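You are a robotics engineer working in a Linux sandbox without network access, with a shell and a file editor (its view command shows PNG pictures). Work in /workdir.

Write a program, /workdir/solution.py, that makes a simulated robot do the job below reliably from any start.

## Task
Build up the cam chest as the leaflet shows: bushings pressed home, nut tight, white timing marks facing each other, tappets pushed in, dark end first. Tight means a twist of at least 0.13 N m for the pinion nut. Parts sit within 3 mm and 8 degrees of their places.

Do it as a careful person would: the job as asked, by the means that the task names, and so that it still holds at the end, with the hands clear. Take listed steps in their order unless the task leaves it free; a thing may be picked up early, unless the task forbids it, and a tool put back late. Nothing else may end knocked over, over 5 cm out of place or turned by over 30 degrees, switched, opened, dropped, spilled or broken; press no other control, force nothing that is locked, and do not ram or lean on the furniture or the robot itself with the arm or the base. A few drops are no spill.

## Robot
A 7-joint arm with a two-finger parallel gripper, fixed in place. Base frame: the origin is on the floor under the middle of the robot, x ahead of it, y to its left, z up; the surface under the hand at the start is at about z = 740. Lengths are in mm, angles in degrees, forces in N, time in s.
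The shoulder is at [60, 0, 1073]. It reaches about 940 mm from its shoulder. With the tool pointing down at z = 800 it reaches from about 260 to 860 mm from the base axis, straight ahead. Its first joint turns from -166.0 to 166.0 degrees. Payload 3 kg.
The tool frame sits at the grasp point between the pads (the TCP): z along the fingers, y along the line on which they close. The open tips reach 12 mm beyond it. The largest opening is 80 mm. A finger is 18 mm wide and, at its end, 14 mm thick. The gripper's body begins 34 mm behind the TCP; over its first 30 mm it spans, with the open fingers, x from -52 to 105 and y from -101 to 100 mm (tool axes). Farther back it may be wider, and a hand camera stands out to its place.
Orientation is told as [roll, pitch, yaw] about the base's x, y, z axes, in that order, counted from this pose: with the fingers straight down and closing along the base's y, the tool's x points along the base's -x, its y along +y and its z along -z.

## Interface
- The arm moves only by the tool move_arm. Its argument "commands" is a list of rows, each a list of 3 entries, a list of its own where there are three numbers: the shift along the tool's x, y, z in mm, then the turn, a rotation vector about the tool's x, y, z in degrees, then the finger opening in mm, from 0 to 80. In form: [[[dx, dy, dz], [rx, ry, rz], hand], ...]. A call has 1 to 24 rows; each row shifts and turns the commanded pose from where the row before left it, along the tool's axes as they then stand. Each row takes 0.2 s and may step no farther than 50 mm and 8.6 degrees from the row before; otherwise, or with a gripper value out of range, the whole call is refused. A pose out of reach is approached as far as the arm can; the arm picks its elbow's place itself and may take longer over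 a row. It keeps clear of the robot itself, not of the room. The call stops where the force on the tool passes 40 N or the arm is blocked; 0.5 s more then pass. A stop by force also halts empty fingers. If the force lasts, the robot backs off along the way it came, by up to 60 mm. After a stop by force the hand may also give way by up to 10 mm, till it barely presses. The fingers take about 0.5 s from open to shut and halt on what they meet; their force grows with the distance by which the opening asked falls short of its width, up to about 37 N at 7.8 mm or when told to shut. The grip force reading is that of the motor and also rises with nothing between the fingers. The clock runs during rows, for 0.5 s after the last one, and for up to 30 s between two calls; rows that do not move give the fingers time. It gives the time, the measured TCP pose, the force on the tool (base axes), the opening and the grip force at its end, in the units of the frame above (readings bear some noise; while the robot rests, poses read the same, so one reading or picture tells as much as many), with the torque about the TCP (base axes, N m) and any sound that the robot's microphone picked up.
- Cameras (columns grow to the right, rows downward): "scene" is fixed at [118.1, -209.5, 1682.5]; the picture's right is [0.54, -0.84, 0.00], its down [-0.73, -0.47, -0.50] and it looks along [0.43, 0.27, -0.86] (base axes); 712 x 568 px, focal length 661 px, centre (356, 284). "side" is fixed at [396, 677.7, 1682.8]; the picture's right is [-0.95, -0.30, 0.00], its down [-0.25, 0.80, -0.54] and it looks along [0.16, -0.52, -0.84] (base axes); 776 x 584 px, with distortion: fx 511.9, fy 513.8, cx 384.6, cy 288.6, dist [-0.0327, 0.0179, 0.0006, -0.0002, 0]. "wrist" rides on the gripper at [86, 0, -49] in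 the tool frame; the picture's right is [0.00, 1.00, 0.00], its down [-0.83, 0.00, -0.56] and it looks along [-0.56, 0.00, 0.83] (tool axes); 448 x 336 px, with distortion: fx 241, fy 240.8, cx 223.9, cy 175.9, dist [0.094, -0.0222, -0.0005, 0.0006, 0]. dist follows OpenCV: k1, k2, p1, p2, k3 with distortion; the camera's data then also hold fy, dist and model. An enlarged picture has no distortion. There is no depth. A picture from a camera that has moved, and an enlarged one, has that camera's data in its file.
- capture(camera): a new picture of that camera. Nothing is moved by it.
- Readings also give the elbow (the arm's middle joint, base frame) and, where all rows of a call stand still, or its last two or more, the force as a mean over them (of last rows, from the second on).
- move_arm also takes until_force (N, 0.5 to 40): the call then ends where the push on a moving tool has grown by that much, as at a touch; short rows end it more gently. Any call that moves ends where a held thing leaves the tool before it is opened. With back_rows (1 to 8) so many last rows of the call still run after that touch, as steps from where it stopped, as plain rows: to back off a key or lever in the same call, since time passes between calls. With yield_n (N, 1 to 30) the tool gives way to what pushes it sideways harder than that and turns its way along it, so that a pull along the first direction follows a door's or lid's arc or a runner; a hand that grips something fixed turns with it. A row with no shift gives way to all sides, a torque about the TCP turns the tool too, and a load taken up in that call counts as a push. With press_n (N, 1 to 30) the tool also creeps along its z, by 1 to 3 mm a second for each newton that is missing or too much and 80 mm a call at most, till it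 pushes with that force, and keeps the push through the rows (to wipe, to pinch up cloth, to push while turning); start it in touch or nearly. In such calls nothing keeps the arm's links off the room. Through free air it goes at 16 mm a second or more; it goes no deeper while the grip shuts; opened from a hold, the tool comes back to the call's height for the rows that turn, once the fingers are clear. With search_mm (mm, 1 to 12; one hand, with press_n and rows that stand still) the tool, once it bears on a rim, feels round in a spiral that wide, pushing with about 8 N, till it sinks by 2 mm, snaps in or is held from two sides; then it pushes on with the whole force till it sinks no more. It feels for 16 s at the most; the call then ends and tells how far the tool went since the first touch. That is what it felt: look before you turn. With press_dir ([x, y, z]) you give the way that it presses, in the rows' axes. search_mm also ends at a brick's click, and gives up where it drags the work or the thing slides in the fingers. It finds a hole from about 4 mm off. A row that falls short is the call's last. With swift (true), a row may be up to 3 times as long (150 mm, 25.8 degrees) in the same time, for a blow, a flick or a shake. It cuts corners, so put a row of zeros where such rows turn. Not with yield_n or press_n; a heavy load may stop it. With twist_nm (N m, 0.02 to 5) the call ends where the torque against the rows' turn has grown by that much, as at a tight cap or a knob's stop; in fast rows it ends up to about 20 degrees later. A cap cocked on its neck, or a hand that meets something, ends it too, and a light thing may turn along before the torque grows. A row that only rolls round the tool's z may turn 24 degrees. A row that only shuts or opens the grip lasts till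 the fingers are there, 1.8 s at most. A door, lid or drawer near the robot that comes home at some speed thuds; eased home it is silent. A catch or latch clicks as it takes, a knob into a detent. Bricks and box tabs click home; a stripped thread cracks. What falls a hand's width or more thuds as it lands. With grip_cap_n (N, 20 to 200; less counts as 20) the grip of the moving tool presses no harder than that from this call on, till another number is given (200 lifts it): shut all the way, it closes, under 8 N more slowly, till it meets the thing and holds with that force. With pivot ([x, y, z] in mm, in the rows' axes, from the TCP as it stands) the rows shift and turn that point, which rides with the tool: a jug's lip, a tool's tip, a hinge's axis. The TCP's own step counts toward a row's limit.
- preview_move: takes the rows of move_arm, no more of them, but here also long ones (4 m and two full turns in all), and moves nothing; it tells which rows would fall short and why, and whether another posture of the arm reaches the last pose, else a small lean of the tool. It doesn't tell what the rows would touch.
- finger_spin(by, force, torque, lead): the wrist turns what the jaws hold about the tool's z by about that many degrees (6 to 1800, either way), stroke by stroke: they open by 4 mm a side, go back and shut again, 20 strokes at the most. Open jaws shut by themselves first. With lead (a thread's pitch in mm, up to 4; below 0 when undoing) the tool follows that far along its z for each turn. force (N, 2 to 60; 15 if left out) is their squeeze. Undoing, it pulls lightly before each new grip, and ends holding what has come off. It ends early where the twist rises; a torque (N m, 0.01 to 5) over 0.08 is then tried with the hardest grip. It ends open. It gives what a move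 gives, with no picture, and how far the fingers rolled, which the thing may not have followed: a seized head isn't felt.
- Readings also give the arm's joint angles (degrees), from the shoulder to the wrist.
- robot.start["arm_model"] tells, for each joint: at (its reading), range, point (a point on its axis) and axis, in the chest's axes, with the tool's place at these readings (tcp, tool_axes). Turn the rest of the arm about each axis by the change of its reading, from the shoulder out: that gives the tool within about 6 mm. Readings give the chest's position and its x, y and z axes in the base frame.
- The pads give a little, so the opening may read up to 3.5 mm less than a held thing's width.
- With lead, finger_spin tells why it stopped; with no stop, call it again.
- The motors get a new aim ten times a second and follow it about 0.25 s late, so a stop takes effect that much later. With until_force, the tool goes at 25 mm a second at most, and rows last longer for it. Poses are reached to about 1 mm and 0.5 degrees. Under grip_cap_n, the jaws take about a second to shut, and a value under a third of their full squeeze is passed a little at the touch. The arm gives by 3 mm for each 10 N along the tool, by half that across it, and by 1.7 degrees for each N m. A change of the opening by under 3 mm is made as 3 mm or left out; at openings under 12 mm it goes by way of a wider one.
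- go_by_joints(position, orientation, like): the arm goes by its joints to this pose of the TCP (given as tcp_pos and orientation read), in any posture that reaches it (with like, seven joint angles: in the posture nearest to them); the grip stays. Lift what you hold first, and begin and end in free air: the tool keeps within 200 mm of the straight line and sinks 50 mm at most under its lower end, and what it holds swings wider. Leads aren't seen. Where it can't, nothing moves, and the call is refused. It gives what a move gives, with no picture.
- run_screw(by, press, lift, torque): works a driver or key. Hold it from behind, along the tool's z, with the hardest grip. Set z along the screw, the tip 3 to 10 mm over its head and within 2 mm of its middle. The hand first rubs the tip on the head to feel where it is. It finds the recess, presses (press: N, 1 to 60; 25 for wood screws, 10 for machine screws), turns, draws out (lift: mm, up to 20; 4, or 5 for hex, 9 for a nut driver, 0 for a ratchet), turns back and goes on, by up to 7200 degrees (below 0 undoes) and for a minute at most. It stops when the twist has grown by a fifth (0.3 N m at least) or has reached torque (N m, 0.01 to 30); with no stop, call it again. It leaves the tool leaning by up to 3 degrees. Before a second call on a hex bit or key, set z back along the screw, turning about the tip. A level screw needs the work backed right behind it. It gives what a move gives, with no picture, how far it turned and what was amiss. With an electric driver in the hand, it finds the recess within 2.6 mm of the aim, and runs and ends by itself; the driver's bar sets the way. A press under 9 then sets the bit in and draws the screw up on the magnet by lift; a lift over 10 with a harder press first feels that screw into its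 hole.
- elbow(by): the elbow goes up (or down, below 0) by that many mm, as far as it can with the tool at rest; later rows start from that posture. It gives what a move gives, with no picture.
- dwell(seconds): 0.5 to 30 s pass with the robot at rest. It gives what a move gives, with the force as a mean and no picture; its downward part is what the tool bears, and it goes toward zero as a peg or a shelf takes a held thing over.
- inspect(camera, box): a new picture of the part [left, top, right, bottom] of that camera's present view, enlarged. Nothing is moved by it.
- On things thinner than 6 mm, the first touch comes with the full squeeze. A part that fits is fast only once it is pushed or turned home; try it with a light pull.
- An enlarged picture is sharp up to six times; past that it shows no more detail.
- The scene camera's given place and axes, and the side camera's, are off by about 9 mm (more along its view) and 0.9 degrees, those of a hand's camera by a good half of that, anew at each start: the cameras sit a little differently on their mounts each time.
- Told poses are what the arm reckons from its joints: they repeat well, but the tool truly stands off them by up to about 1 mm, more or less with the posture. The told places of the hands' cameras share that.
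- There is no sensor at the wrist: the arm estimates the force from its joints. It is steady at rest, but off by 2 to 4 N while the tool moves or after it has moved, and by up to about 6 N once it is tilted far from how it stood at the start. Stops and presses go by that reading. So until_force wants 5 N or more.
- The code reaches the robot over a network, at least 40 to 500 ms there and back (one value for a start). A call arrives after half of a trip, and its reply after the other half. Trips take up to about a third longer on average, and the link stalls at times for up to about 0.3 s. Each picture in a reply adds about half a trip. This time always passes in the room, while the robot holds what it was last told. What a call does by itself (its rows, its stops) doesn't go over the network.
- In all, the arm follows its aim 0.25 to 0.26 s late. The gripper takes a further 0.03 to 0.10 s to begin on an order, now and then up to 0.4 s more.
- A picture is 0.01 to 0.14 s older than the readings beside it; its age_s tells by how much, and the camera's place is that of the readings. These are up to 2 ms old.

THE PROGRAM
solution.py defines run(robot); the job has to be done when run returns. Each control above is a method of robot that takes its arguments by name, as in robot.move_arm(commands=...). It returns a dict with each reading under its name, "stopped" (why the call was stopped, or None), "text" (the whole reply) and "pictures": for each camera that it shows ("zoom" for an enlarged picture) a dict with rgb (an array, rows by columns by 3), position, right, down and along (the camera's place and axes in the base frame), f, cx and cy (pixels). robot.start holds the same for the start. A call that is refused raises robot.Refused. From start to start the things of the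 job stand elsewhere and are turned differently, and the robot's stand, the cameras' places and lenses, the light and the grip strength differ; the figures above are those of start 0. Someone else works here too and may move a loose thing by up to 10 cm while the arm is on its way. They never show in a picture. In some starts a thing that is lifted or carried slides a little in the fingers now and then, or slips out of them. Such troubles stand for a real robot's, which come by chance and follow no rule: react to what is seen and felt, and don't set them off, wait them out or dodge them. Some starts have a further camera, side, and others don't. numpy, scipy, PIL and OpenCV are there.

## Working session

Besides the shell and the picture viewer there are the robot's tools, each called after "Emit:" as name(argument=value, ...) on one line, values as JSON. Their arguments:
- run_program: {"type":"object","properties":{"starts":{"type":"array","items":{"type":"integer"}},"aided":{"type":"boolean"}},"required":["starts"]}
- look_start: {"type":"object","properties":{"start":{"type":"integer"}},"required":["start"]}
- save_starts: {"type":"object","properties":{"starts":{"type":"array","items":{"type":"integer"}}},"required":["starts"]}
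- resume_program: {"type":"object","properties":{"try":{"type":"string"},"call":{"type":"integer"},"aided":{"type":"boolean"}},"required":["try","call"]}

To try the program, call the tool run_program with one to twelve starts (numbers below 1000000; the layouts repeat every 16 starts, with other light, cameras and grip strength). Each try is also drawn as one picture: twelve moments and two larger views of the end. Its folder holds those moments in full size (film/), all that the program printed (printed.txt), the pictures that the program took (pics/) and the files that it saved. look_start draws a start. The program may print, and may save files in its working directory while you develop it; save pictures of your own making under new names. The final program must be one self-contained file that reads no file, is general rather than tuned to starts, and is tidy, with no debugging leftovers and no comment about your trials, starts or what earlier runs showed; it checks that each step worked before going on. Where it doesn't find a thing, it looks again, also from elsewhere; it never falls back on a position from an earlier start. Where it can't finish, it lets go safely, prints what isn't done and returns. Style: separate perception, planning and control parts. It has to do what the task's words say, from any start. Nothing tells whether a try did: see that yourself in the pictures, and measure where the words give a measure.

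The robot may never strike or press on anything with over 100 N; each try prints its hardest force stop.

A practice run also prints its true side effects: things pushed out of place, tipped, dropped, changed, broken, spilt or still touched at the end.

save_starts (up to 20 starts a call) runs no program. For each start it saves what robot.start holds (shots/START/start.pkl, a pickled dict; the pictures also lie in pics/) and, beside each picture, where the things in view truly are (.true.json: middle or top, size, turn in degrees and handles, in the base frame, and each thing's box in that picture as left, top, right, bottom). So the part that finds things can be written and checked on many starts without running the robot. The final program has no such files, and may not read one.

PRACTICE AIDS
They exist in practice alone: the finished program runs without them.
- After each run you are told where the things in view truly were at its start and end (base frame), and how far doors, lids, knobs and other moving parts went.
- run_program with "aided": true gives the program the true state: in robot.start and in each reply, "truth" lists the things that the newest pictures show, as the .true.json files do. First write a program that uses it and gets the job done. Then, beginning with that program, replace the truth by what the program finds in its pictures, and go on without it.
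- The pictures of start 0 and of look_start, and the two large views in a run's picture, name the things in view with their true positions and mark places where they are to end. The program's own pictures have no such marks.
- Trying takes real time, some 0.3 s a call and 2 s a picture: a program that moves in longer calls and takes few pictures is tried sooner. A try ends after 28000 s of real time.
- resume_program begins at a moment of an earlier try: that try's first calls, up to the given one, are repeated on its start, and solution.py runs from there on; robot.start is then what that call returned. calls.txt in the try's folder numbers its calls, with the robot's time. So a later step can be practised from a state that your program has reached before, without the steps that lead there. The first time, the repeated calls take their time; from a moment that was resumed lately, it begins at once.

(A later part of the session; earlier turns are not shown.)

```bash
cd /workdir; cat src/e_control.py
```

```text
# ======================================================================================
# Control
# ======================================================================================

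class Mishap(Exception):
    """Something didn't go as planned."""


class Refusal(Mishap):
    """The robot refused a call, and nothing has moved."""


class Arm:
    """The robot's controls, in terms of true poses. `aim` follows the commanded pose, from which the rows count."""

    def __init__(self, robot, rig):
        self.robot, self.rig = robot, rig
        self.reading, self.lens = robot.start, robot.start["pictures"]["wrist"]
        self.aim, self.asked_opening = self.pose, 80.0

    @property
    def told(self):
        turned = Rotation.from_euler("xyz", self.reading["orientation"], degrees=True)
        return Pose(self.reading["tcp_pos"], turned.as_matrix() @ DOWN)

    @property
    def pose(self):
        return self.rig.correction(self.joints) @ self.told

    @property
    def joints(self):
        return np.array(self.reading["joint angles"], float)

    @property
    def opening(self):
        return self.reading["opening"]

    def call(self, control, aim=None, **arguments):
        """Works a control that should end at some aim. False if the call was stopped."""
        try:
            self.reading = getattr(self.robot, control)(**arguments)
        except self.robot.Refused as refusal:
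            raise Refusal(f"the robot refused a move: {refusal}") from None
        self.aim = self.pose if self.reading["stopped"] or aim is None else aim.towards(self.pose, 0.25)
        return not self.reading["stopped"]

    def follow(self, goal, step, **guards):
        """Goes straight towards a pose, by rows of at most that many mm. False if it was stopped on the way."""
        start = self.aim
        count = int(max(norm(goal.p - start.p) / step, norm(turn_of(start.R.T @ goal.R)) / 6)) + 1
        for first in range(0, count, 24):
            poses = [start.towards(goal, (i + 1) / count) for i in range(first, min(count, first + 24))]
            rows = [[a.local(b.p).tolist(), turn_of(a.R.T @ b.R).tolist(), self.asked_opening]
                    for a, b in itertools.pairwise([self.aim, *poses])]
            if not self.call("move_arm", poses[-1], commands=rows, **guards):
                return False
        return True

    def line(self, goal, step=30):
        """Goes straight to a pose through free air."""
        if not self.follow(goal, step):
            raise Mishap(f"the arm was stopped: {self.reading['stopped']}")

    def feel(self, goal, step=1.2, force=7):
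        """Goes slowly towards a pose till it touches something. Gives the distance that is left."""
        way = unit(goal.p - self.aim.p)
        arrived = self.follow(goal, step, until_force=force)
        left = (goal.p - self.pose.p) @ way
        if not arrived:
            self.aim = goal.shifted(-left * way)
        return left

    def settle(self, goal):
        """Repeats an aim till the arm, which sticks a little, is at just that height."""
        for _ in range(5):
            if abs(self.pose.p[2] - goal.p[2]) > 0.45:
                self.line(goal)

    def jump(self, pose, joints):
        told = self.rig.correction(joints).inverse() @ pose
        orientation = Rotation.from_matrix(told.R @ DOWN).as_euler("xyz", degrees=True).tolist()
        if not self.call("go_by_joints", pose, position=told.p.tolist(), orientation=orientation, like=joints.tolist()):
            raise Mishap(f"the arm was stopped: {self.reading['stopped']}")

    def set_opening(self, opening):
        if opening != self.asked_opening:
            self.asked_opening = float(opening)
            self.line(self.aim)

    def spin(self, by, torque, lead):
        """Screws on what is between the fingers. True once it holds that torque."""
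        self.call("finger_spin", by=by, force=25, torque=torque, lead=lead)
        self.asked_opening = self.opening
        return "rose to the torque" in self.reading["text"]

    def zoom(self, pixel, factor):
        """An enlarged picture round that pixel of the hand camera."""
        size = vec(*self.lens["rgb"].shape[1::-1])
        half = size / 2 / factor
        middle = np.clip(pixel, half, size - half)
        reply = self.robot.inspect(camera="wrist", box=np.r_[middle - half, middle + half].tolist())
        view = View(reply["pictures"]["zoom"], self.rig, self.joints, self.opening)
        self.rig.note_camera(self.told.inverse() @ view.told)
        return view

    def view(self, point, width):
        """A picture that shows about so many mm round a point."""
        local = (self.pose @ self.rig.told_camera @ self.rig.mount).local(point)
        distortion = vec(*self.lens.get("dist", np.zeros(5)))
        flat = cv2.projectPoints(local[None], np.zeros(3), np.zeros(3), np.eye(3), distortion)[0].ravel()
        factor = self.lens["rgb"].shape[1] / self.lens["f"] * local[2] / width
        return self.zoom(vec(self.lens["cx"], self.lens["cy"]) + self.lens["f"] * flat, np.clip(factor, 1.15, 6))

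    def close_up(self, part):
        return self.view(part.middle, 45 + 1.7 * max(part.kind.length, 2 * part.kind.radius))

    def quarters(self):
        """The hand camera's whole view, in four enlarged pictures."""
        rows, columns = self.lens["rgb"].shape[:2]
        return [self.zoom(corner, 1.85) for corner in itertools.product((0, columns), (0, rows))]


class Worker:
    """Moves the arm about the scene."""

    def __init__(self, arm, planner):
        self.arm, self.planner, self.scene = arm, planner, planner.scene

    def travel(self, goal, load=()):
        """Goes through free air to a pose, with the elbow up."""
        route = self.planner.route(self.arm.joints, goal, round(self.arm.opening), load)
        if route is None:
            raise Mishap("there is no clear way to the next pose")
        for pose, joints in route:
            self.swing_to(pose, joints)

    def swing_to(self, pose, joints):
        """Goes straight by the joints.

        The robot would leave or refuse a way that bulges or sags much, so such a one is gone by halves.
        """
        start, halfway = self.arm.pose, (self.arm.joints + joints) / 2
        between = self.planner.kinematics.forward(halfway)[0]
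        if norm(between.p - (start.p + pose.p) / 2) < 110 and between.p[2] > min(start.p[2], pose.p[2]) - 25:
            with suppress(Refusal):
                return self.arm.jump(pose, joints)
        if np.abs(joints - halfway).max() < 10:
            return self.arm.line(pose, 10)
        self.swing_to(between, halfway)
        return self.swing_to(pose, joints)

    def reaches(self, goal):
        try:
            self.travel(goal)
        except Mishap:
            return False
        return True

    def rise(self):
        self.arm.line(self.planner.hover(self.arm.aim))

    def approach(self, goal, step):
        """Goes to a pose just over the work: straight if it is near, else by way of free air."""
        aim = self.arm.aim
        if norm(goal.p - aim.p) > 70 or angle_between(goal.R[:, 1], aim.R[:, 1]) > 15:
            self.rise()
            self.travel(self.planner.hover(goal))
            self.arm.line(goal.raised(24))
        self.arm.line(goal, step)


class Scout(Worker):
    """Carries the camera round the bench and keeps the scene up to date. Patience: how many looks may be in vain."""

    visited, patience = (), 36

    def find_chest(self):
        for station in self.planner.lookouts():
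            if self.reaches(station):
                view = self.arm.zoom((0, 0), 1)
                if pose := spot_chest(self.scene.chest.kind, view, self.scene.bench):
                    return pose
        raise Mishap("the cam chest can't be seen")

    def calibrate_on(self, views):
        chest = self.scene.chest
        chest.pose, support = calibrate(chest.kind, chest.pose, views, self.arm.rig)
        if support < 0.5:
            raise Mishap("the cam chest can't be measured")

    def measure_chest(self):
        """Finds the chest's exact pose and the rig's errors. Gives the views that it took for this."""
        chest, rig = self.scene.chest, self.arm.rig
        chest.pose = self.find_chest()
        views, sightings = [], []
        for station in self.planner.chest_stations():
            if self.reaches(station):
                wide = self.arm.view(chest.pose @ vec(10, 0, 60), 500)
                sightings.append((wide, spot_chest(chest.kind, wide, self.scene.bench)))
                views += [self.arm.view(chest.pose @ vec(10, y, 60), 210) for y in (-60, 60)]
        chest.pose = calibrate_roughly(chest.kind, chest.pose, [sighting for sighting in sightings if sighting[1]], rig)
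        self.calibrate_on(views)
        balance_white(chest.kind, chest.pose, views, rig)
        return views

    def sweep_bench(self):
        return [view for _ in filter(self.reaches, self.planner.survey_stations()) for view in self.arm.quarters()]

    def survey(self):
        close, views = self.measure_chest(), self.sweep_bench()
        self.calibrate_on(close + views)
        self.scene.find_fixtures(views)
        self.take_stock(views)

    def look_round(self, place, wide=False):
        """Views of a place from three sides."""
        self.arm.set_opening(80)
        views = []
        for _ in itertools.islice(filter(self.reaches, self.planner.stations_round(place, 280 if wide else 220)), 3):
            views += self.arm.quarters() if wide else [self.arm.view(place, 170)]
        return views

    def take_stock(self, views, place=None, radius=0):
        """Looks for the missing parts in the views, and from close by where these leave a doubt."""
        scene = self.scene
        doubts = (part.middle for part in Finder(scene, views, place, radius).take_stock()
                  if scene.missing(part.kind) and all(norm(part.middle - visited) > 30 for visited in self.visited))
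        for doubt in itertools.islice(doubts, 1 + sum(map(scene.missing, NEEDED))):
            self.visited += (doubt,)
            Finder(scene, self.look_round(doubt), doubt).take_stock()

    def ever_wider(self, place):
        """Sets of views to search, each with a place and the radius round it that is gone through thoroughly."""
        in_chest, on_trays = self.planner.nooks()
        close = self.look_round(place)
        self.scene.recount(close)
        yield close, place, 0
        yield close, place, 80
        wide = self.look_round(place, wide=True)
        yield wide, place, 0
        yield from ((self.look_round(nook), nook, 80) for nook in in_chest)
        yield self.sweep_bench(), None, 0
        yield wide, place, 160
        on_trays.sort(key=lambda nook: norm(nook - place))
        yield from ((self.look_round(nook), nook, 60) for nook in on_trays[:4])

    def search(self, kind, place):
        """Looks for a missing part, and for any that it has knocked away, beginning at the place where it was last."""
        scene, self.visited = self.scene, ()
        lacking = {other: scene.missing(other) - (other is kind) for other in NEEDED}
        for look in self.ever_wider(place):
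            self.take_stock(*look)
            if self.patience == 0 or all(scene.missing(other) <= count for other, count in lacking.items()):
                return
            self.patience -= 1

    def part_in(self, step):
        """The part that is in a step's place or nearly, if any, as seen from here or else from three other sides."""
        part, way = Thing(step.kind, step.home), step.short + 14
        views = [self.arm.close_up(part)]
        seen = self.scene.lined_up(part, way, views)
        if step.is_home(seen) and self.scene.shows_timing(seen, views):
            return seen
        return self.scene.lined_up(part, way, self.look_round(step.home @ (step.kind.length * EZ)))


class Fitter(Worker):
    """Handles the parts.

    `move` is the one that it works on, `hold` the part's pose in the tool's frame while it is held, and `place` where
    the part was last known to be free.
    """

    move = hold = place = None

    @property
    def held(self):
        return Thing(self.move.part.kind, self.arm.pose @ self.hold)

    def carry(self, goal):
        """Carries the held part to 25 mm over a pose. Gives how far its leading end has moved in the fingers."""
        arm, before, tool = self.arm, self.hold, goal.raised(25) @ self.hold.inverse()
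        load = [self.hold @ solid.skin(10) for solid in self.move.part.kind.solids]
        outset, *stops = self.planner.low_way(arm.joints, arm.aim, tool, round(arm.opening), load)
        arm.line(outset)
        if self.check_hold() < 2:
            for stop in stops:
                self.travel(stop, load)
            arm.line(tool)
            self.check_hold()
        return norm(self.hold.p - before.p)

    def look_at(self, part):
        view = self.arm.close_up(part)
        if self.scene.showing(part, [view]) and not self.scene.still_there(part, [view]):
            raise Mishap(f"the {part.kind.name} isn't where it was")
        return view

    def gauge(self, tool, opening):
        """Feels for a shim's top with the fingertips. Gives the pose in which they clasp it, but not its rest."""
        arm = self.arm
        arm.set_opening(18)
        arm.line(tool.raised(7), 6)
        if not 2 < arm.feel(tool.raised(-3), 0.7, 6) < 8:
            raise Mishap("the shim can't be felt")
        top = arm.pose.p[2] - tool.p[2]
        arm.line(tool.raised(top + 4), 3)
        arm.set_opening(opening)
        return tool.raised(top - 2)

    def pick(self, move):
        """Takes a part, after a last look at it from above and from close by."""
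        arm, part, grip = self.arm, move.part, move.grip
        self.move, self.place = move, part.middle
        self.travel(self.planner.hover(move.standoff))
        arm.set_opening(grip.opening)
        above = self.look_at(part)
        arm.line(move.standoff)
        seen = self.scene.refit(part, [above, self.look_at(part)])
        tool = move.tool.shifted(seen.pose @ grip.point - part.pose @ grip.point)
        is_fine = part.kind is SHIM and move.bite < 1 and abs(seen.pose.axis[2]) > 0.999 and not grip.skew
        if is_fine:
            tool = self.gauge(tool, grip.opening)
        if arm.feel(tool, 3) > 2 and arm.feel(tool) > 2:
            self.planner.blocked.append(tool)
            raise Mishap(f"the fingers met something on the way to the {part.kind.name}")
        if is_fine:
            arm.settle(tool)
        arm.set_opening(0)
        if abs(arm.opening - grip.width) > 3.5 + abs(grip.skew) / 6:
            raise Mishap(f"the fingers shut to {arm.opening} mm on the {part.kind.name}")
        self.move, self.hold = replace(move, part=seen, tool=tool), grip.clamped(arm.pose.inverse() @ seen.pose)
        arm.line(arm.aim.raised(22), 6)

    def drag(self, move):
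        """Slides a part along with the shut fingertips, which bear on it by the give of the arm."""
        arm, part = self.arm, move.part
        self.move, self.place = move, part.middle
        self.travel(self.planner.hover(move.tool))
        self.look_at(part)
        arm.set_opening(0)
        arm.line(move.tool.raised(60))
        if arm.feel(move.tool.raised(6), 4) > 2 or arm.feel(move.tool.raised(-16)) > 19:
            raise Mishap(f"the fingers met something on the way to the {part.kind.name}")
        arm.line(arm.aim.raised(-2))
        start = arm.aim
        for shift in move.way:
            self.place = part.middle + shift
            if arm.feel(start.shifted(shift), 3, 20) > 4:
                break
        arm.line(arm.aim.raised(22), 6)
        self.rise()

    def has_slipped(self):
        """Whether the fingers have shut on nothing. The part is then to be looked for under them."""
        if self.hold and self.arm.opening < self.move.grip.width / 2:
            self.hold, self.place = None, vec(*self.held.middle[:2], self.scene.bench + 20)
        return self.hold is None

    def check_hold(self):
        """Sees how the part sits in the fingers now. Gives how far its leading end has moved in them."""
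        if self.has_slipped():
            raise Mishap(f"the {self.move.part.kind.name} slipped out of the fingers")
        before, view = self.hold, self.arm.close_up(self.held)
        screens = self.scene.screens() + self.scene.parts_solids()
        self.hold = sight_in_hand(self.held.kind, before, self.move.grip.point, view, screens)
        return norm(self.hold.p - before.p)

    def release(self):
        self.place, self.hold = self.held.middle, None
        self.arm.set_opening(self.move.grip.opening)
        self.arm.line(self.arm.aim.shifted(-24 * self.arm.aim.axis), 8)

    def put_down(self, target):
        """Sets the held part down at a pose on the bench or on a tray."""
        if not any(self.carry(target) < 2 for _ in range(3)):
            raise Mishap(f"the {self.held.kind.name} sits badly in the fingers")
        self.arm.feel(target @ self.hold.inverse())
        self.release()
        self.rise()

    def back_out(self):
        """After a mishap, ends with the hand empty and high. A part that is still held is put aside,
        and failing that it is lowered onto whatever is under it."""
        arm = self.arm
        for attempt in range(4):
            try:
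                arm.line(arm.aim)
                if self.has_slipped():
                    arm.set_opening(max(arm.asked_opening, min(80, arm.opening + 6)))
                elif attempt > 1:
                    arm.feel(arm.aim.raised(self.scene.bench - arm.aim.p[2]), 3)
                    self.release()
                arm.line(arm.aim.raised(24), 8)
                if self.hold:
                    tool = self.move.part.pose @ self.move.grip.clamped(self.hold).inverse()
                    self.put_down(self.planner.resting_place(replace(self.move, tool=tool)))
                self.rise()
                return
            except Mishap as mishap:
                print(f"While backing out, {mishap}")
        raise Mishap("the hand can't get clear")

    def offer(self, step):
        """Brings the held part to the mouth of its place. Gives the goal that it is lined up with."""
        obstacles = Obstacles(self.scene.solids())
        for _ in range(4):
            goal = self.planner.best_goal(step, self.hold, self.move.grip, obstacles, (0, 1.5, 3))
            if goal is None:
                break
            mouth = step.mouth(goal)
            if self.carry(mouth) < 2:
                tool = mouth @ self.hold.inverse()
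                if self.arm.feel(tool, 5, 10) > 5 and self.arm.feel(tool) > 5:
                    raise Mishap(f"something is in the {step.kind.name}'s way")
                return goal
        raise Mishap(f"the {step.kind.name} sits badly in the fingers")

    def ease_in(self, goal):
        """Slides the held part along its axis to a goal. Where it catches, it is eased off and tried a little aside."""
        left = self.arm.feel(goal @ self.hold.inverse())
        for nudge in NUDGES:
            if left < 1.5 or self.has_slipped():
                return
            tool = goal @ nudge @ self.hold.inverse()
            self.arm.line(tool.shifted((left + 2) * goal.axis), 1.5)
            left = self.arm.feel(tool)

    def slide_in(self, step):
        for _ in range(3):
            goal = self.offer(step)
            mouth = self.arm.aim
            self.ease_in(goal)
            self.check_hold()
            if goal.local(self.held.pose.p)[2] < 3:
                return
            self.arm.line(mouth, 4)
        raise Mishap(f"the {step.kind.name} doesn't go in")

    def press_bushing(self, step):
        """Presses on the flange with the tips of the fingers."""
        arm = self.arm
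        top = self.planner.upright(step.home @ ((BUSHING.length + FINGER_TIP) * EZ), 12, arm.aim)
        arm.set_opening(12)
        for force in (30, 36):
            self.approach(top.raised(12), 4)
            arm.feel(top.raised(-17), 1.25, force)
            if arm.pose.p[2] < top.p[2] + 1.5 and "snap" in arm.reading.get("heard", ""):
                return
        if arm.pose.p[2] > top.p[2] + 1.5:
            raise Mishap("the bushing doesn't go home")

    def tighten_nut(self, step):
        """Spins the nut down its thread, with the fingers following it, till it is tight."""
        arm, opening = self.arm, GRIPS[NUT][0].opening
        seated = self.planner.upright(step.home @ ((FINGER_TIP + 6) * EZ), opening, arm.aim)
        if self.hold:
            self.place, self.hold = step.home.p, None
            arm.spin(720, NUT_TORQUE, NUT_LEAD)
        else:
            arm.set_opening(opening)
            self.approach(seated.raised(24), 8)
        stops = 0
        for _ in range(8):
            arm.feel(Pose(seated.p, swing(arm.aim.axis, -EZ) @ arm.aim.R))
            stops = stops + 1 if arm.spin(900, NUT_TORQUE, 0.1) else 0
            if stops == 2:
                return
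        raise Mishap("the nut doesn't get tight")

    def push_tappet(self, step):
        """Pushes on the tappet's end with the side of the shut fingers till it meets its cam."""
        arm, out = self.arm, step.home.axis
        end = hand_down(step.home @ ((TAPPET.length + 9) * EZ) + 6 * EZ, heading(-out))
        start = end.shifted((step.short + 16) * out)
        self.approach(start.raised(24), 15)
        arm.set_opening(0)
        if arm.feel(start, 4) < 3:
            for _ in range(2):
                arm.feel(end.shifted(-6 * out), 2, 8)
            arm.line(arm.aim.shifted(14 * out))

    FINISHES = {BUSHING: press_bushing, NUT: tighten_nut, TAPPET: push_tappet}

    def finish(self, step):
        """Drives home a part that doesn't drop into its place."""
        if step.kind in self.FINISHES:
            self.FINISHES[step.kind](self, step)
        self.rise()

    def carry_out(self, step, move):
        if isinstance(move, Drag):
            self.drag(move)
        elif move.final:
            self.pick(move)
            self.slide_in(step)
            if step.kind is not NUT:
                self.release()
            self.finish(step)
        else:
            self.pick(move)
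            self.put_down(move.target)

    def manages(self, action, step, *arguments):
        """Whether an action went through. If it didn't, the hand backs out."""
        try:
            action(step, *arguments)
            return True
        except Mishap as mishap:
            print(f"{step.name}: {mishap}")
            self.back_out()
            return False
```

```bash
cd /workdir; cat src/f_job.py; cat src/b_drawings.py
```

```text
# ======================================================================================
# The job
# ======================================================================================

BENCH_GUESS = 740.0
MOVES_PER_STEP = 24


def see_home(step, finished, scout, fitter):
    """Whether a step's part is home. One that is only partly in is driven on, or else counted as loose again."""
    seen = scout.part_in(step)
    finished = finished or step.kind not in fitter.FINISHES
    for _ in range(3):
        if seen and step.kind in fitter.FINISHES and not (finished and step.is_home(seen)):
            finished = fitter.manages(fitter.finish, step)
            seen = scout.part_in(step)
    if finished and step.is_home(seen):
        return True
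    if seen and step.kind in (NUT, TAPPET):
        raise Mishap(f"the {step.name} is stuck")
    if seen:
        scout.scene.loose.append(seen)
    return False


def plan_afresh(step, scout):
    """A move for a step, after a new look at all the parts that could serve for it."""
    scene, kind = scout.scene, step.kind
    for part in scene.loose_ones(kind):
        scene.forget(part)
        scout.search(kind, part.middle)
    if scene.missing(kind):
        scout.search(kind, step.home.p + 40 * EZ)
    if move := scout.planner.plan(step):
        return move
    raise Mishap(f"no {kind.name} can be {'reached' if scene.loose_ones(kind) else 'found'}")


def do_step(step, scout, fitter):
    scene, planner = scout.scene, scout.planner
    planner.forget_failures()
    for _ in range(MOVES_PER_STEP):
        move = planner.plan(step) or plan_afresh(step, scout)
        missing = scene.missing(move.part.kind)
        scene.forget(move.part)
        finished = fitter.manages(fitter.carry_out, step, move)
        if move.final and norm((fitter.place - step.home.p)[:2]) < 90 and see_home(step, finished, scout, fitter):
            scene.fitted.append(Thing(step.kind, step.home))
            return
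        planner.tried.append(move.tool)
        if scene.missing(move.part.kind) > missing:
            scout.search(move.part.kind, fitter.place)
    raise Mishap(f"the {step.name} has been tried too often")


def run(robot):
    kinematics, scene = Kinematics(robot.start), Scene(guess_chest(robot.start["pictures"]["scene"], BENCH_GUESS))
    arm, planner = Arm(robot, Rig(kinematics)), Planner(kinematics, scene)
    scout, fitter = Scout(arm, planner), Fitter(arm, planner)
    try:
        scout.survey()
        for step in leaflet_steps(scene.chest.pose):
            do_step(step, scout, fitter)
        print("The cam chest is built up.")
    except Mishap as mishap:
        undone = [step.name for step in leaflet_steps(scene.chest.pose)[len(scene.fitted):]]
        print(f"Stopped, as {mishap}. Not done: {', '.join(undone)}.")


# ======================================================================================
# Drawings: the measures of the chest and the parts, and the edges that a camera sees of them
# ======================================================================================

def ring(centre, radius, ex=EX, ey=EY, spacing=1.5):
    """Points and tangents along a circle, as an array (n, 2, 3)."""
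    count = max(12, int(2 * np.pi * radius / spacing))
    a = ((np.arange(count) + 0.5) * 2 * np.pi / count)[:, None]
    return np.stack([centre + radius * (np.cos(a) * ex + np.sin(a) * ey), np.cos(a) * ey - np.sin(a) * ex], 1)


def stroke(a, b, spacing=1.5):
    """Points and tangents along a straight edge."""
    a, b = np.asarray(a, float), np.asarray(b, float)
    count = max(2, int(norm(b - a) / spacing))
    share = ((np.arange(count) + 1) / (count + 1))[:, None]
    return np.array([a, unit(b - a)]) + share[:, None] * (b - a, (0, 0, 0))


def polygon(corners, spacing=1.5):
    return np.vstack([stroke(corners[i - 1], corners[i], spacing) for i in range(len(corners))])


def placed(edges, pose):
    return (edges.reshape(-1, 3) @ pose.R.T).reshape(-1, 2, 3) + (pose.p, (0, 0, 0))


def sight_lines(frame, points, eye):
    """The points and the ways from them to the eye in some frame, as two arrays (3, n)."""
    start = frame.R.T @ (points - frame.p).T
    return start, frame.local(eye)[:, None] + 1e-9 - start


class Box:
    """A solid box between two corners, given in some frame."""

    def __init__(self, low, high, frame=Pose()):
        low, high = np.array(low, float), np.array(high, float)
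        self.frame, self.half = frame @ Pose((low + high) / 2), np.abs(high - low) / 2

    def moved(self, pose):
        return Box(-self.half, self.half, pose @ self.frame)

    def as_prism(self):
        """A frame, half the sides of a box, and how far its upright sides are rounded outward."""
        return self.frame, self.half, 0.0

    def distance(self, points):
        over = np.abs(self.frame.local(points)) - self.half
        return norm(np.maximum(over, 0)) + np.minimum(over.max(-1), 0)

    def hides(self, points, eye, grow=0.0):
        """Which points the box hides from the eye."""
        start, way = sight_lines(self.frame, points, eye)
        half = self.half[:, None] + grow
        a, b = (-half - start) / way, (half - start) / way
        enter, leave = np.minimum(a, b).max(0), np.maximum(a, b).min(0)
        return (enter < leave) & (leave > 0) & (enter < 1)

    def skin(self, spacing):
        """Points all over the box's faces."""
        steps = [np.linspace(-h, h, int(np.ceil(2 * h / spacing)) + 1) for h in self.half]
        grid = np.stack(np.meshgrid(*steps), -1).reshape(-1, 3)
        return self.frame @ grid[(np.abs(grid) > self.half - 1e-6).any(1)]


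class Tube:
    """A cylinder round the z axis of some frame. It can be seen through its bore, but not reached through."""

    def __init__(self, radius, low, high, bore=0.0, frame=Pose()):
        self.radius, self.low, self.high, self.bore, self.frame = radius, low, high, bore, frame

    def moved(self, pose):
        return Tube(self.radius, self.low, self.high, self.bore, pose @ self.frame)

    def as_prism(self):
        return self.frame @ Pose((self.low + self.high) / 2 * EZ), (self.high - self.low) / 2 * EZ, self.radius

    def distance(self, points):
        local = self.frame.local(points)
        out = norm(local[..., :2]) - self.radius
        over = np.maximum(self.low - local[..., 2], local[..., 2] - self.high)
        return np.hypot(np.maximum(out, 0), np.maximum(over, 0)) + np.minimum(np.maximum(out, over), 0)

    def hides(self, points, eye, grow=0.0):
        (x, y, z), (dx, dy, dz) = sight_lines(self.frame, points, eye)
        a, b = (self.low - grow - z) / dz, (self.high + grow - z) / dz
        enter, leave = np.maximum(np.minimum(a, b), 0), np.minimum(np.maximum(a, b), 1)
        nearest = np.minimum(np.maximum(-(x * dx + y * dy) / (dx * dx + dy * dy), enter), leave)
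        shares = np.array([nearest, enter, leave])
        radii = np.sqrt((x + shares * dx) ** 2 + (y + shares * dy) ** 2)
        return (enter < leave) & (radii[0] < self.radius + grow) & (radii.max(0) > self.bore - grow)

    def skin(self, spacing):
        levels = np.linspace(self.low, self.high, int(np.ceil((self.high - self.low) / spacing)) + 1)
        return self.frame @ np.vstack([ring(z * EZ, self.radius, spacing=spacing)[:, 0] for z in levels])


class Obstacles:
    """Boxes and tubes, stacked for measuring many distances at once."""

    def __init__(self, solids):
        frames, self.halves, self.radii = zip(*(solid.as_prism() for solid in solids))
        self.places, self.axes = np.array([f.p for f in frames]), np.array([f.R for f in frames])
        self.halves, self.radii = np.array(self.halves), np.array(self.radii)

    def distances(self, points, chosen=slice(None)):
        """An array (solids, points)."""
        over = (np.abs((points - self.places[chosen, None]) @ self.axes[chosen]) - self.halves[chosen, None]).clip(0)
        return np.hypot((np.hypot(over[..., 0], over[..., 1]) - self.radii[chosen, None]).clip(0), over[..., 2])

    def gaps(self, points, within=40):
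        """The gaps between a cloud of points and the solids near it."""
        middle = points.mean(0, keepdims=True)
        near = self.distances(middle)[:, 0] < norm(points - middle).max() + within
        return self.distances(points, near).min(1)


def unhidden(edges, eye, solids, grow=0.0):
    hidden = np.zeros(len(edges), bool)
    for solid in solids:
        hidden |= solid.hides(edges[:, 0], eye, grow)
    return edges[~hidden]


def rectangle(low, high, height, spacing=1.5):
    return polygon([(low[0], low[1], height), (high[0], low[1], height),
                    (high[0], high[1], height), (low[0], high[1], height)], spacing)


def around(edges, angles):
    """Copies of the edges, turned about z."""
    return np.vstack([placed(edges, Pose(R=yawed(angle))) for angle in angles])


class Chest:
    """The cam chest. Its frame lies on the bench between the two middle bores, x towards the leaflet."""

    FLOOR, WALL_TOP, BLOCK_TOP, PLATE_TOP = 40.0, 66.5, 75.05, 16.8
    GUIDE_HEIGHT, GUIDE_INNER, GUIDE_OUTER = 56.9, 36.0, 60.0
    SEATS = {
        "red": Pose((21.32, 79.31, 0), yawed(-22.5)),
        "yellow": Pose((0, 27.85, 0), yawed(-22.5)),
        "green": Pose((0, -27.85, 0), yawed(22.5)),
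        "blue": Pose((21.32, -79.31, 0), yawed(22.5)),
    }
    SHAFT = vec(41.36, 20.57, 0)
    SPACE = Box((-70, -140, FLOOR - 3), (110, 140, 150))
    BOSSES = [(21.32, -137.2), (68.25, -113.35), (103.35, 20.55), (68.25, 113.35), (21.32, 137.2)]
    WALL = [(-12, -123), (10, -133), (36, -131), (57, -120), (72, -98), (99, 9), (98, 35), (69, 106), (55, 122),
            (35, 132), (10, 133), (-12, 123)]

    def __init__(self):
        self.patches = {name: seat @ vec(-48, 0, self.BLOCK_TOP) for name, seat in self.SEATS.items()}
        self.solids = [Box((-self.GUIDE_OUTER, -24 * side, 0), (-self.GUIDE_INNER, 80 * side, self.BLOCK_TOP),
                           self.SEATS[name]) for name, side in (("yellow", 1), ("green", -1))]
        for a, b in itertools.pairwise(np.array(self.WALL, float)):
            frame = Pose((*a, 0), yawed(heading(b - a)))
            self.solids.append(Box((-1, -5, 0), (norm(b - a) + 1, 4, self.WALL_TOP), frame))
        self.solids += [Tube(7, 0, self.WALL_TOP, frame=Pose((x, y, 0))) for x, y in self.BOSSES]
        self.solids += [tube.moved(Pose(self.SHAFT)) for tube in SHAFT.solids]
        self.screens = [*self.solids, Box((-20, -110, 0), (60, 110, self.FLOOR - 1.5))]
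        self.solids += [Box((-75, -150, 0), (115, 150, self.PLATE_TOP)), Box((-58, -40, 0), (85, 40, self.FLOOR)),
                        Box((-20, -110, 0), (60, 110, self.FLOOR))]
        self.solids += [Tube(7, 0, 23.5, frame=Pose((x, y, 0))) for x in (-63, 103) for y in (-138, 138)]
        patch = rectangle((-55, -7), (-41, 7), self.BLOCK_TOP)
        self.middle = vec(0, 0, 0)
        self.lines = np.vstack([placed(patch, seat) for seat in self.SEATS.values()]
                               + [ring(vec(x, y, self.WALL_TOP), 2.45, spacing=0.5) for x, y in self.BOSSES])

    def edges(self, eye):
        return np.vstack([self.lines, ring(self.SHAFT + SHAFT.length * EZ, 2.95, spacing=0.5)])


@dataclass(eq=False)
class Kind:
    """A sort of part. All are round: z runs along the axis, up from the end that goes in first.

    A part that is fitted and timed has the chest's x and y axes. Rings, flanks and details are its edges; face is the
    radius and height of a ring that shows its colour. Rests: the tilts with which it can be put down, the best first.
    Odd tilts: further ones with which it may be found.
    """

    name: str
    solids: list
    rings: list
    flanks: list
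    face: tuple
    details: np.ndarray = field(default_factory=lambda: np.zeros((0, 2, 3)))
    spins: tuple = (0,)
    rests: tuple = (0,)
    odd_tilts: tuple = ()
    colour: str = ""
    marks: tuple = ()
    mark_radii: tuple = ()
    reversible: bool = False

    def __post_init__(self):
        self.length = max(tube.high for tube in self.solids)
        self.radius = max(tube.radius for tube in self.solids)
        self.middle, self.tilts = self.length / 2 * EZ, self.rests + self.odd_tilts
        self.lines = np.vstack([self.details] + [ring(z * EZ, radius) for radius, z in self.rings])

    def edges(self, eye):
        """The edges and outlines that can be seen from there."""
        lines = [self.lines]
        for radius, low, high in self.flanks:
            aside = np.degrees(np.arccos(min(1.0, radius / (norm(eye[:2]) + 1e-9))))
            if angle_between(eye - self.middle, EZ * np.sign(eye[2])) > 20:
                feet = radius * level(heading(eye) + vec(aside, -aside))
                lines += [stroke(foot + low * EZ, foot + high * EZ) for foot in feet]
        return unhidden(np.vstack(lines), eye, self.solids, -0.15)

    def lowest(self, R):
        """The height of the part's lowest point over its origin when it has these axes."""
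        return min(z * R[2, 2] - tube.radius * norm(R[:2, 2]) for tube in self.solids for z in (tube.low, tube.high))


class Pinion(Kind):
    """Its teeth are too dark to show more than their outline."""

    PITCH = 360 / 11
    TEETH = around(np.vstack([stroke((16.15, 0, 0), (16.15, 0, 10))]
                             + [stroke((12, 2.05 * side, 5 + 3.9 * end), (16.15, 0.15 * side, 5 + 4.7 * end), 1.1)
                                for side in (1, -1) for end in (1, -1)]), 170 + PITCH * np.arange(11))

    def edges(self, eye):
        points = self.TEETH[:, 0]
        x, y, z = (points + unit(eye - points) * np.sinh(np.linspace(-2.6, 2.6, 32))[:, None, None] * 4).T
        rim = np.interp(np.abs(wrap(np.degrees(np.arctan2(y, x)) - 170, self.PITCH)), (0, 3.5, 11), (15.8, 14.6, 10.2))
        return np.vstack([super().edges(eye), self.TEETH[~((np.hypot(x, y) < rim) & (np.abs(z - 5) < 4.2)).any(1)]])


@dataclass(eq=False)
class Thing:
    """A part or a fixture, where it is, and how well the pictures bear that out."""

    kind: object
    pose: Pose
    support: float = 1.0

    @property
    def middle(self):
        return self.pose @ self.kind.middle

    @property
    def solids(self):
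        return [solid.moved(self.pose) for solid in self.kind.solids]

    def ways_round(self):
        """The part and, if its ends are alike, the same part counted from its other end; the more upright first."""
        reversed_part = replace(self, pose=self.pose @ Pose(self.kind.length * EZ, turn(180 * EX)))
        return sorted([self, reversed_part], key=lambda way: -way.pose.axis[2]) if self.kind.reversible else [self]


def cam_gear(colour, marks):
    return Kind(f"{colour} cam gear",
                solids=[Tube(7.15, 0, 17), Tube(12.5, 17, 35), Tube(24.3, 40, 50), Tube(29.5, 42, 47),
                        Tube(8.05, 50, 70.1), Tube(6.9, 70.1, 72.1)],
                rings=[(5.4, 0), (7.15, 1.5), (10.75, 17.1), (24.2, 40.1),
                       (24.2, 49.9), (19.52, 50), (8.02, 50), (8.02, 70), (6.16, 72.05)],
                flanks=[(7.15, 1.5, 17), (8.05, 50, 70)], face=(13, 50),
                details=around(rectangle((15.5, -2.15), (24.87, 2.15), 50.27), marks),
                rests=(0, 60), odd_tilts=(35, 135, 85), colour=colour, marks=marks, mark_radii=(17, 18.5, 21, 23))


SHAFT = Kind("shaft", solids=[Tube(7, 0, 78.5), Tube(4, 78.5, 92.3), Tube(2.95, 92.3, 94.4)],
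             rings=[(2.95, 94.4)], flanks=[(4, 82, 92)], face=(2, 94.4),
             details=polygon([(4.9, -5.05, 40), (4.9, 5.05, 40), (4.9, 5.05, 78.6), (4.9, -5.05, 78.6)]))
GEARS = {"yellow": cam_gear("yellow", (-90, -10, 67.5)), "red": cam_gear("red", (-112.5,)),
         "green": cam_gear("green", (90, -67.5)), "blue": cam_gear("blue", (112.5,))}
BUSHING = Kind("bushing",
               solids=[Tube(9.85, 0, 11.6, 7.28), Tube(12.85, 11.6, 18.65, 7.28), Tube(12.85, 18.65, 20, 8.44)],
               rings=[(7.28, 0), (9.8, 0.9), (12.85, 11.65), (12.8, 20), (8.44, 20), (7.28, 18.65)],
               flanks=[(9.85, 0.9, 11.6), (12.85, 11.6, 20)], face=(10.7, 20),
               rests=(0, 78), odd_tilts=(180, 30, 150), colour="bronze")
WORM = Kind("worm", solids=[Tube(11.9, 0, 31, 8.4), Tube(13.2, 7, 24, 8.4)],
            rings=[(8.33, 0.1), (11.85, 0.1), (11.85, 30.9), (8.33, 30.9), (7.37, 29.8), (7.37, 1.2)],
            flanks=[(11.9, 0, 5), (11.9, 26, 31)], face=(10.1, 31),
            rests=(0, 90), odd_tilts=(22, 68), colour="steel", reversible=True)
PINION = Pinion("pinion", solids=[Tube(10.4, 0, 10, 7.5), Tube(16, 1.5, 8.5, 7.5)], rings=[(10.41, 0), (10.41, 10)],
                flanks=[], face=(9, 10),
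                details=np.vstack([around(rectangle((7.94, -1.13), (15.73, 1.13), 10.2, 1.0), [170]),
                                   *(stroke((4.8, -5.8, z), (4.8, 5.8, z)) for z in (0, 10)),
                                   [edge for z in (0, 10) for edge in ring(z * EZ, 7.53) if edge[0, 0] < 4.8]]),
                spins=(0, 11, 22), rests=(0, 90), odd_tilts=(180, 25, 155), colour="steel",
                marks=(170,), mark_radii=(9, 11, 13, 14.5))
NUT = Kind("nut", solids=[Tube(8.2, 0, 11, 4.7), Tube(9.45, 5, 6, 8.2)], rings=[(4.76, 0), (4.76, 11)], flanks=[],
           face=(6.5, 11), details=np.vstack([polygon(9.45 * level(np.arange(6) * 60.0) + z * EZ) for z in (0, 11)]),
           spins=(0, 15, 30, 45), rests=(0, 90), odd_tilts=(30, 60), colour="steel", reversible=True)
SHIM = Kind("shim", solids=[Tube(13.39, 0, 3, 9.1)], rings=[(13.36, 0), (9.06, 0), (13.36, 3), (9.06, 3)], flanks=[],
            face=(11.2, 3), odd_tilts=(20, 45, 70), colour="brass", reversible=True)
TAPPET = Kind("tappet", solids=[Tube(7.5, 0, 8.7), Tube(9.75, 8.7, 66)],
              rings=[(7.5, 1.9), (9.65, 8.9), (9.7, 50), (9.7, 53), (9.62, 65)],
              flanks=[(7.5, 2, 8), (9.75, 8.7, 65)], face=(5, 66), rests=(90,), odd_tilts=(70, 110))


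class Fixture:
    """Something on the bench that must be left alone. Its outlines are level; its slots hold parts of one kind."""

    def __init__(self, name, solids, outlines, more=(), load=None, slots=()):
        self.name, self.solids, self.outlines, self.load, self.slots = name, solids, outlines, load, slots
        self.lines, self.middle = np.vstack([*outlines, *more]), vec(0, 0, 0)

    def edges(self, eye):
        return np.vstack([self.lines, *(placed(self.load.edges(slot.local(eye)), slot) for slot in self.slots)])


def tray(name, size, pegs=(), holes=(), rests=(), outlines=(), **load):
    corner, height = vec(*size[:2]) / 2, size[2]
    solids = [Box((*-corner, 0), (*corner, height)), *rests]
    solids += [Tube(radius, 0, top, frame=Pose((0, y, 0))) for y, radius, top in pegs]
    plate = np.vstack([rectangle(-corner, corner, height, 3)] + [ring(vec(x, y, height), 7.6) for x, y in holes])
    peg_tops = [ring(vec(0, y, top), radius, spacing=0.7) for y, radius, top in pegs]
    return Fixture(name, solids, [plate, *outlines], peg_tops, **load)


def leaflet():
    card = Pose((0, 0, 4.3), turn(28.4 * EY))
    sides = [placed(stroke((0, y, 0), (0, y, 200), 3), card) for y in (-210, 210)]
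    return Fixture("leaflet", [Box((0, -211, -4), (6, 211, 300), card), Box((0, -211, 0), (160, 211, 6))],
                   [placed(stroke((0, -210, 0), (0, 210, 0), 3), card)], sides)


ROW = (-69, -23, 23, 69)
LEAFLET = leaflet()
TRAYS = [
    tray("tappet tray", (70, 190, 7.8),
         rests=[Box((x - 4, y - 9, 0), (x + 4, y + 9, 22)) for x in (-20, 20) for y in ROW],
         outlines=[np.vstack([rectangle((-33, y - 9.7), (24.3, y + 9.7), 27, 3) for y in ROW])],
         load=TAPPET, slots=[Pose((33, y, 27), turn(-90 * EY)) for y in ROW]),
    tray("shim tray", (45, 190, 7.8), rests=[Box((-13, y - 9, 0), (13, y + 9, 15.7)) for y in ROW],
         outlines=[np.vstack([ring(vec(0, y, 19), 13.4, spacing=2) for y in ROW])],
         load=SHIM, slots=[Pose((0, y, 15.7)) for y in ROW]),
    tray("gear tray", (140, 150, 21.8), holes=itertools.product((-40, 40), (-45, 45))),
    tray("bushing tray", (50, 190, 7.8), pegs=[(y, 4.3, 15) for y in ROW]),
    tray("worm tray", (50, 190, 7.8), pegs=[(65, 3.4, 19), (0, 2.3, 15)]),
]
NEEDED = {**dict.fromkeys(GEARS.values(), 1), BUSHING: 4, WORM: 1, NUT: 1, PINION: 1, SHIM: 4, TAPPET: 4}

USUAL_CAMERA = Pose((86, 0, -48.7), np.array([[0, 1, 0], [-0.8268, 0, -0.5625], [-0.5625, 0, 0.8268]]).T)
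FINGER_TIP = 12.0
HAND_BODY = [Box((-18, -101, -64), (18, 101, -34)), Box((-32, -103, -104), (32, 103, -64)),
             Box((-52, -18, -86), (-28, 18, -46)), Box((32, -14, -104), (100, 14, -68)),
             Box((-15, -13, -33), (15, 13, -4), USUAL_CAMERA)]


def finger_boxes(opening):
    """The two fingers in the tool's frame: each is thin at its end and thicker at its root."""
    half = opening / 2
    return [box for side in (1, -1) for box in (
        Box((-9, side * half, -7), (9, side * (half + 14.5), FINGER_TIP)),
        Box((-10, side * half, -14), (10, side * (half + 19.5), -7)),
        Box((-10.5, side * (half + 5), -34), (10.5, side * (half + 26), -14)))]
```

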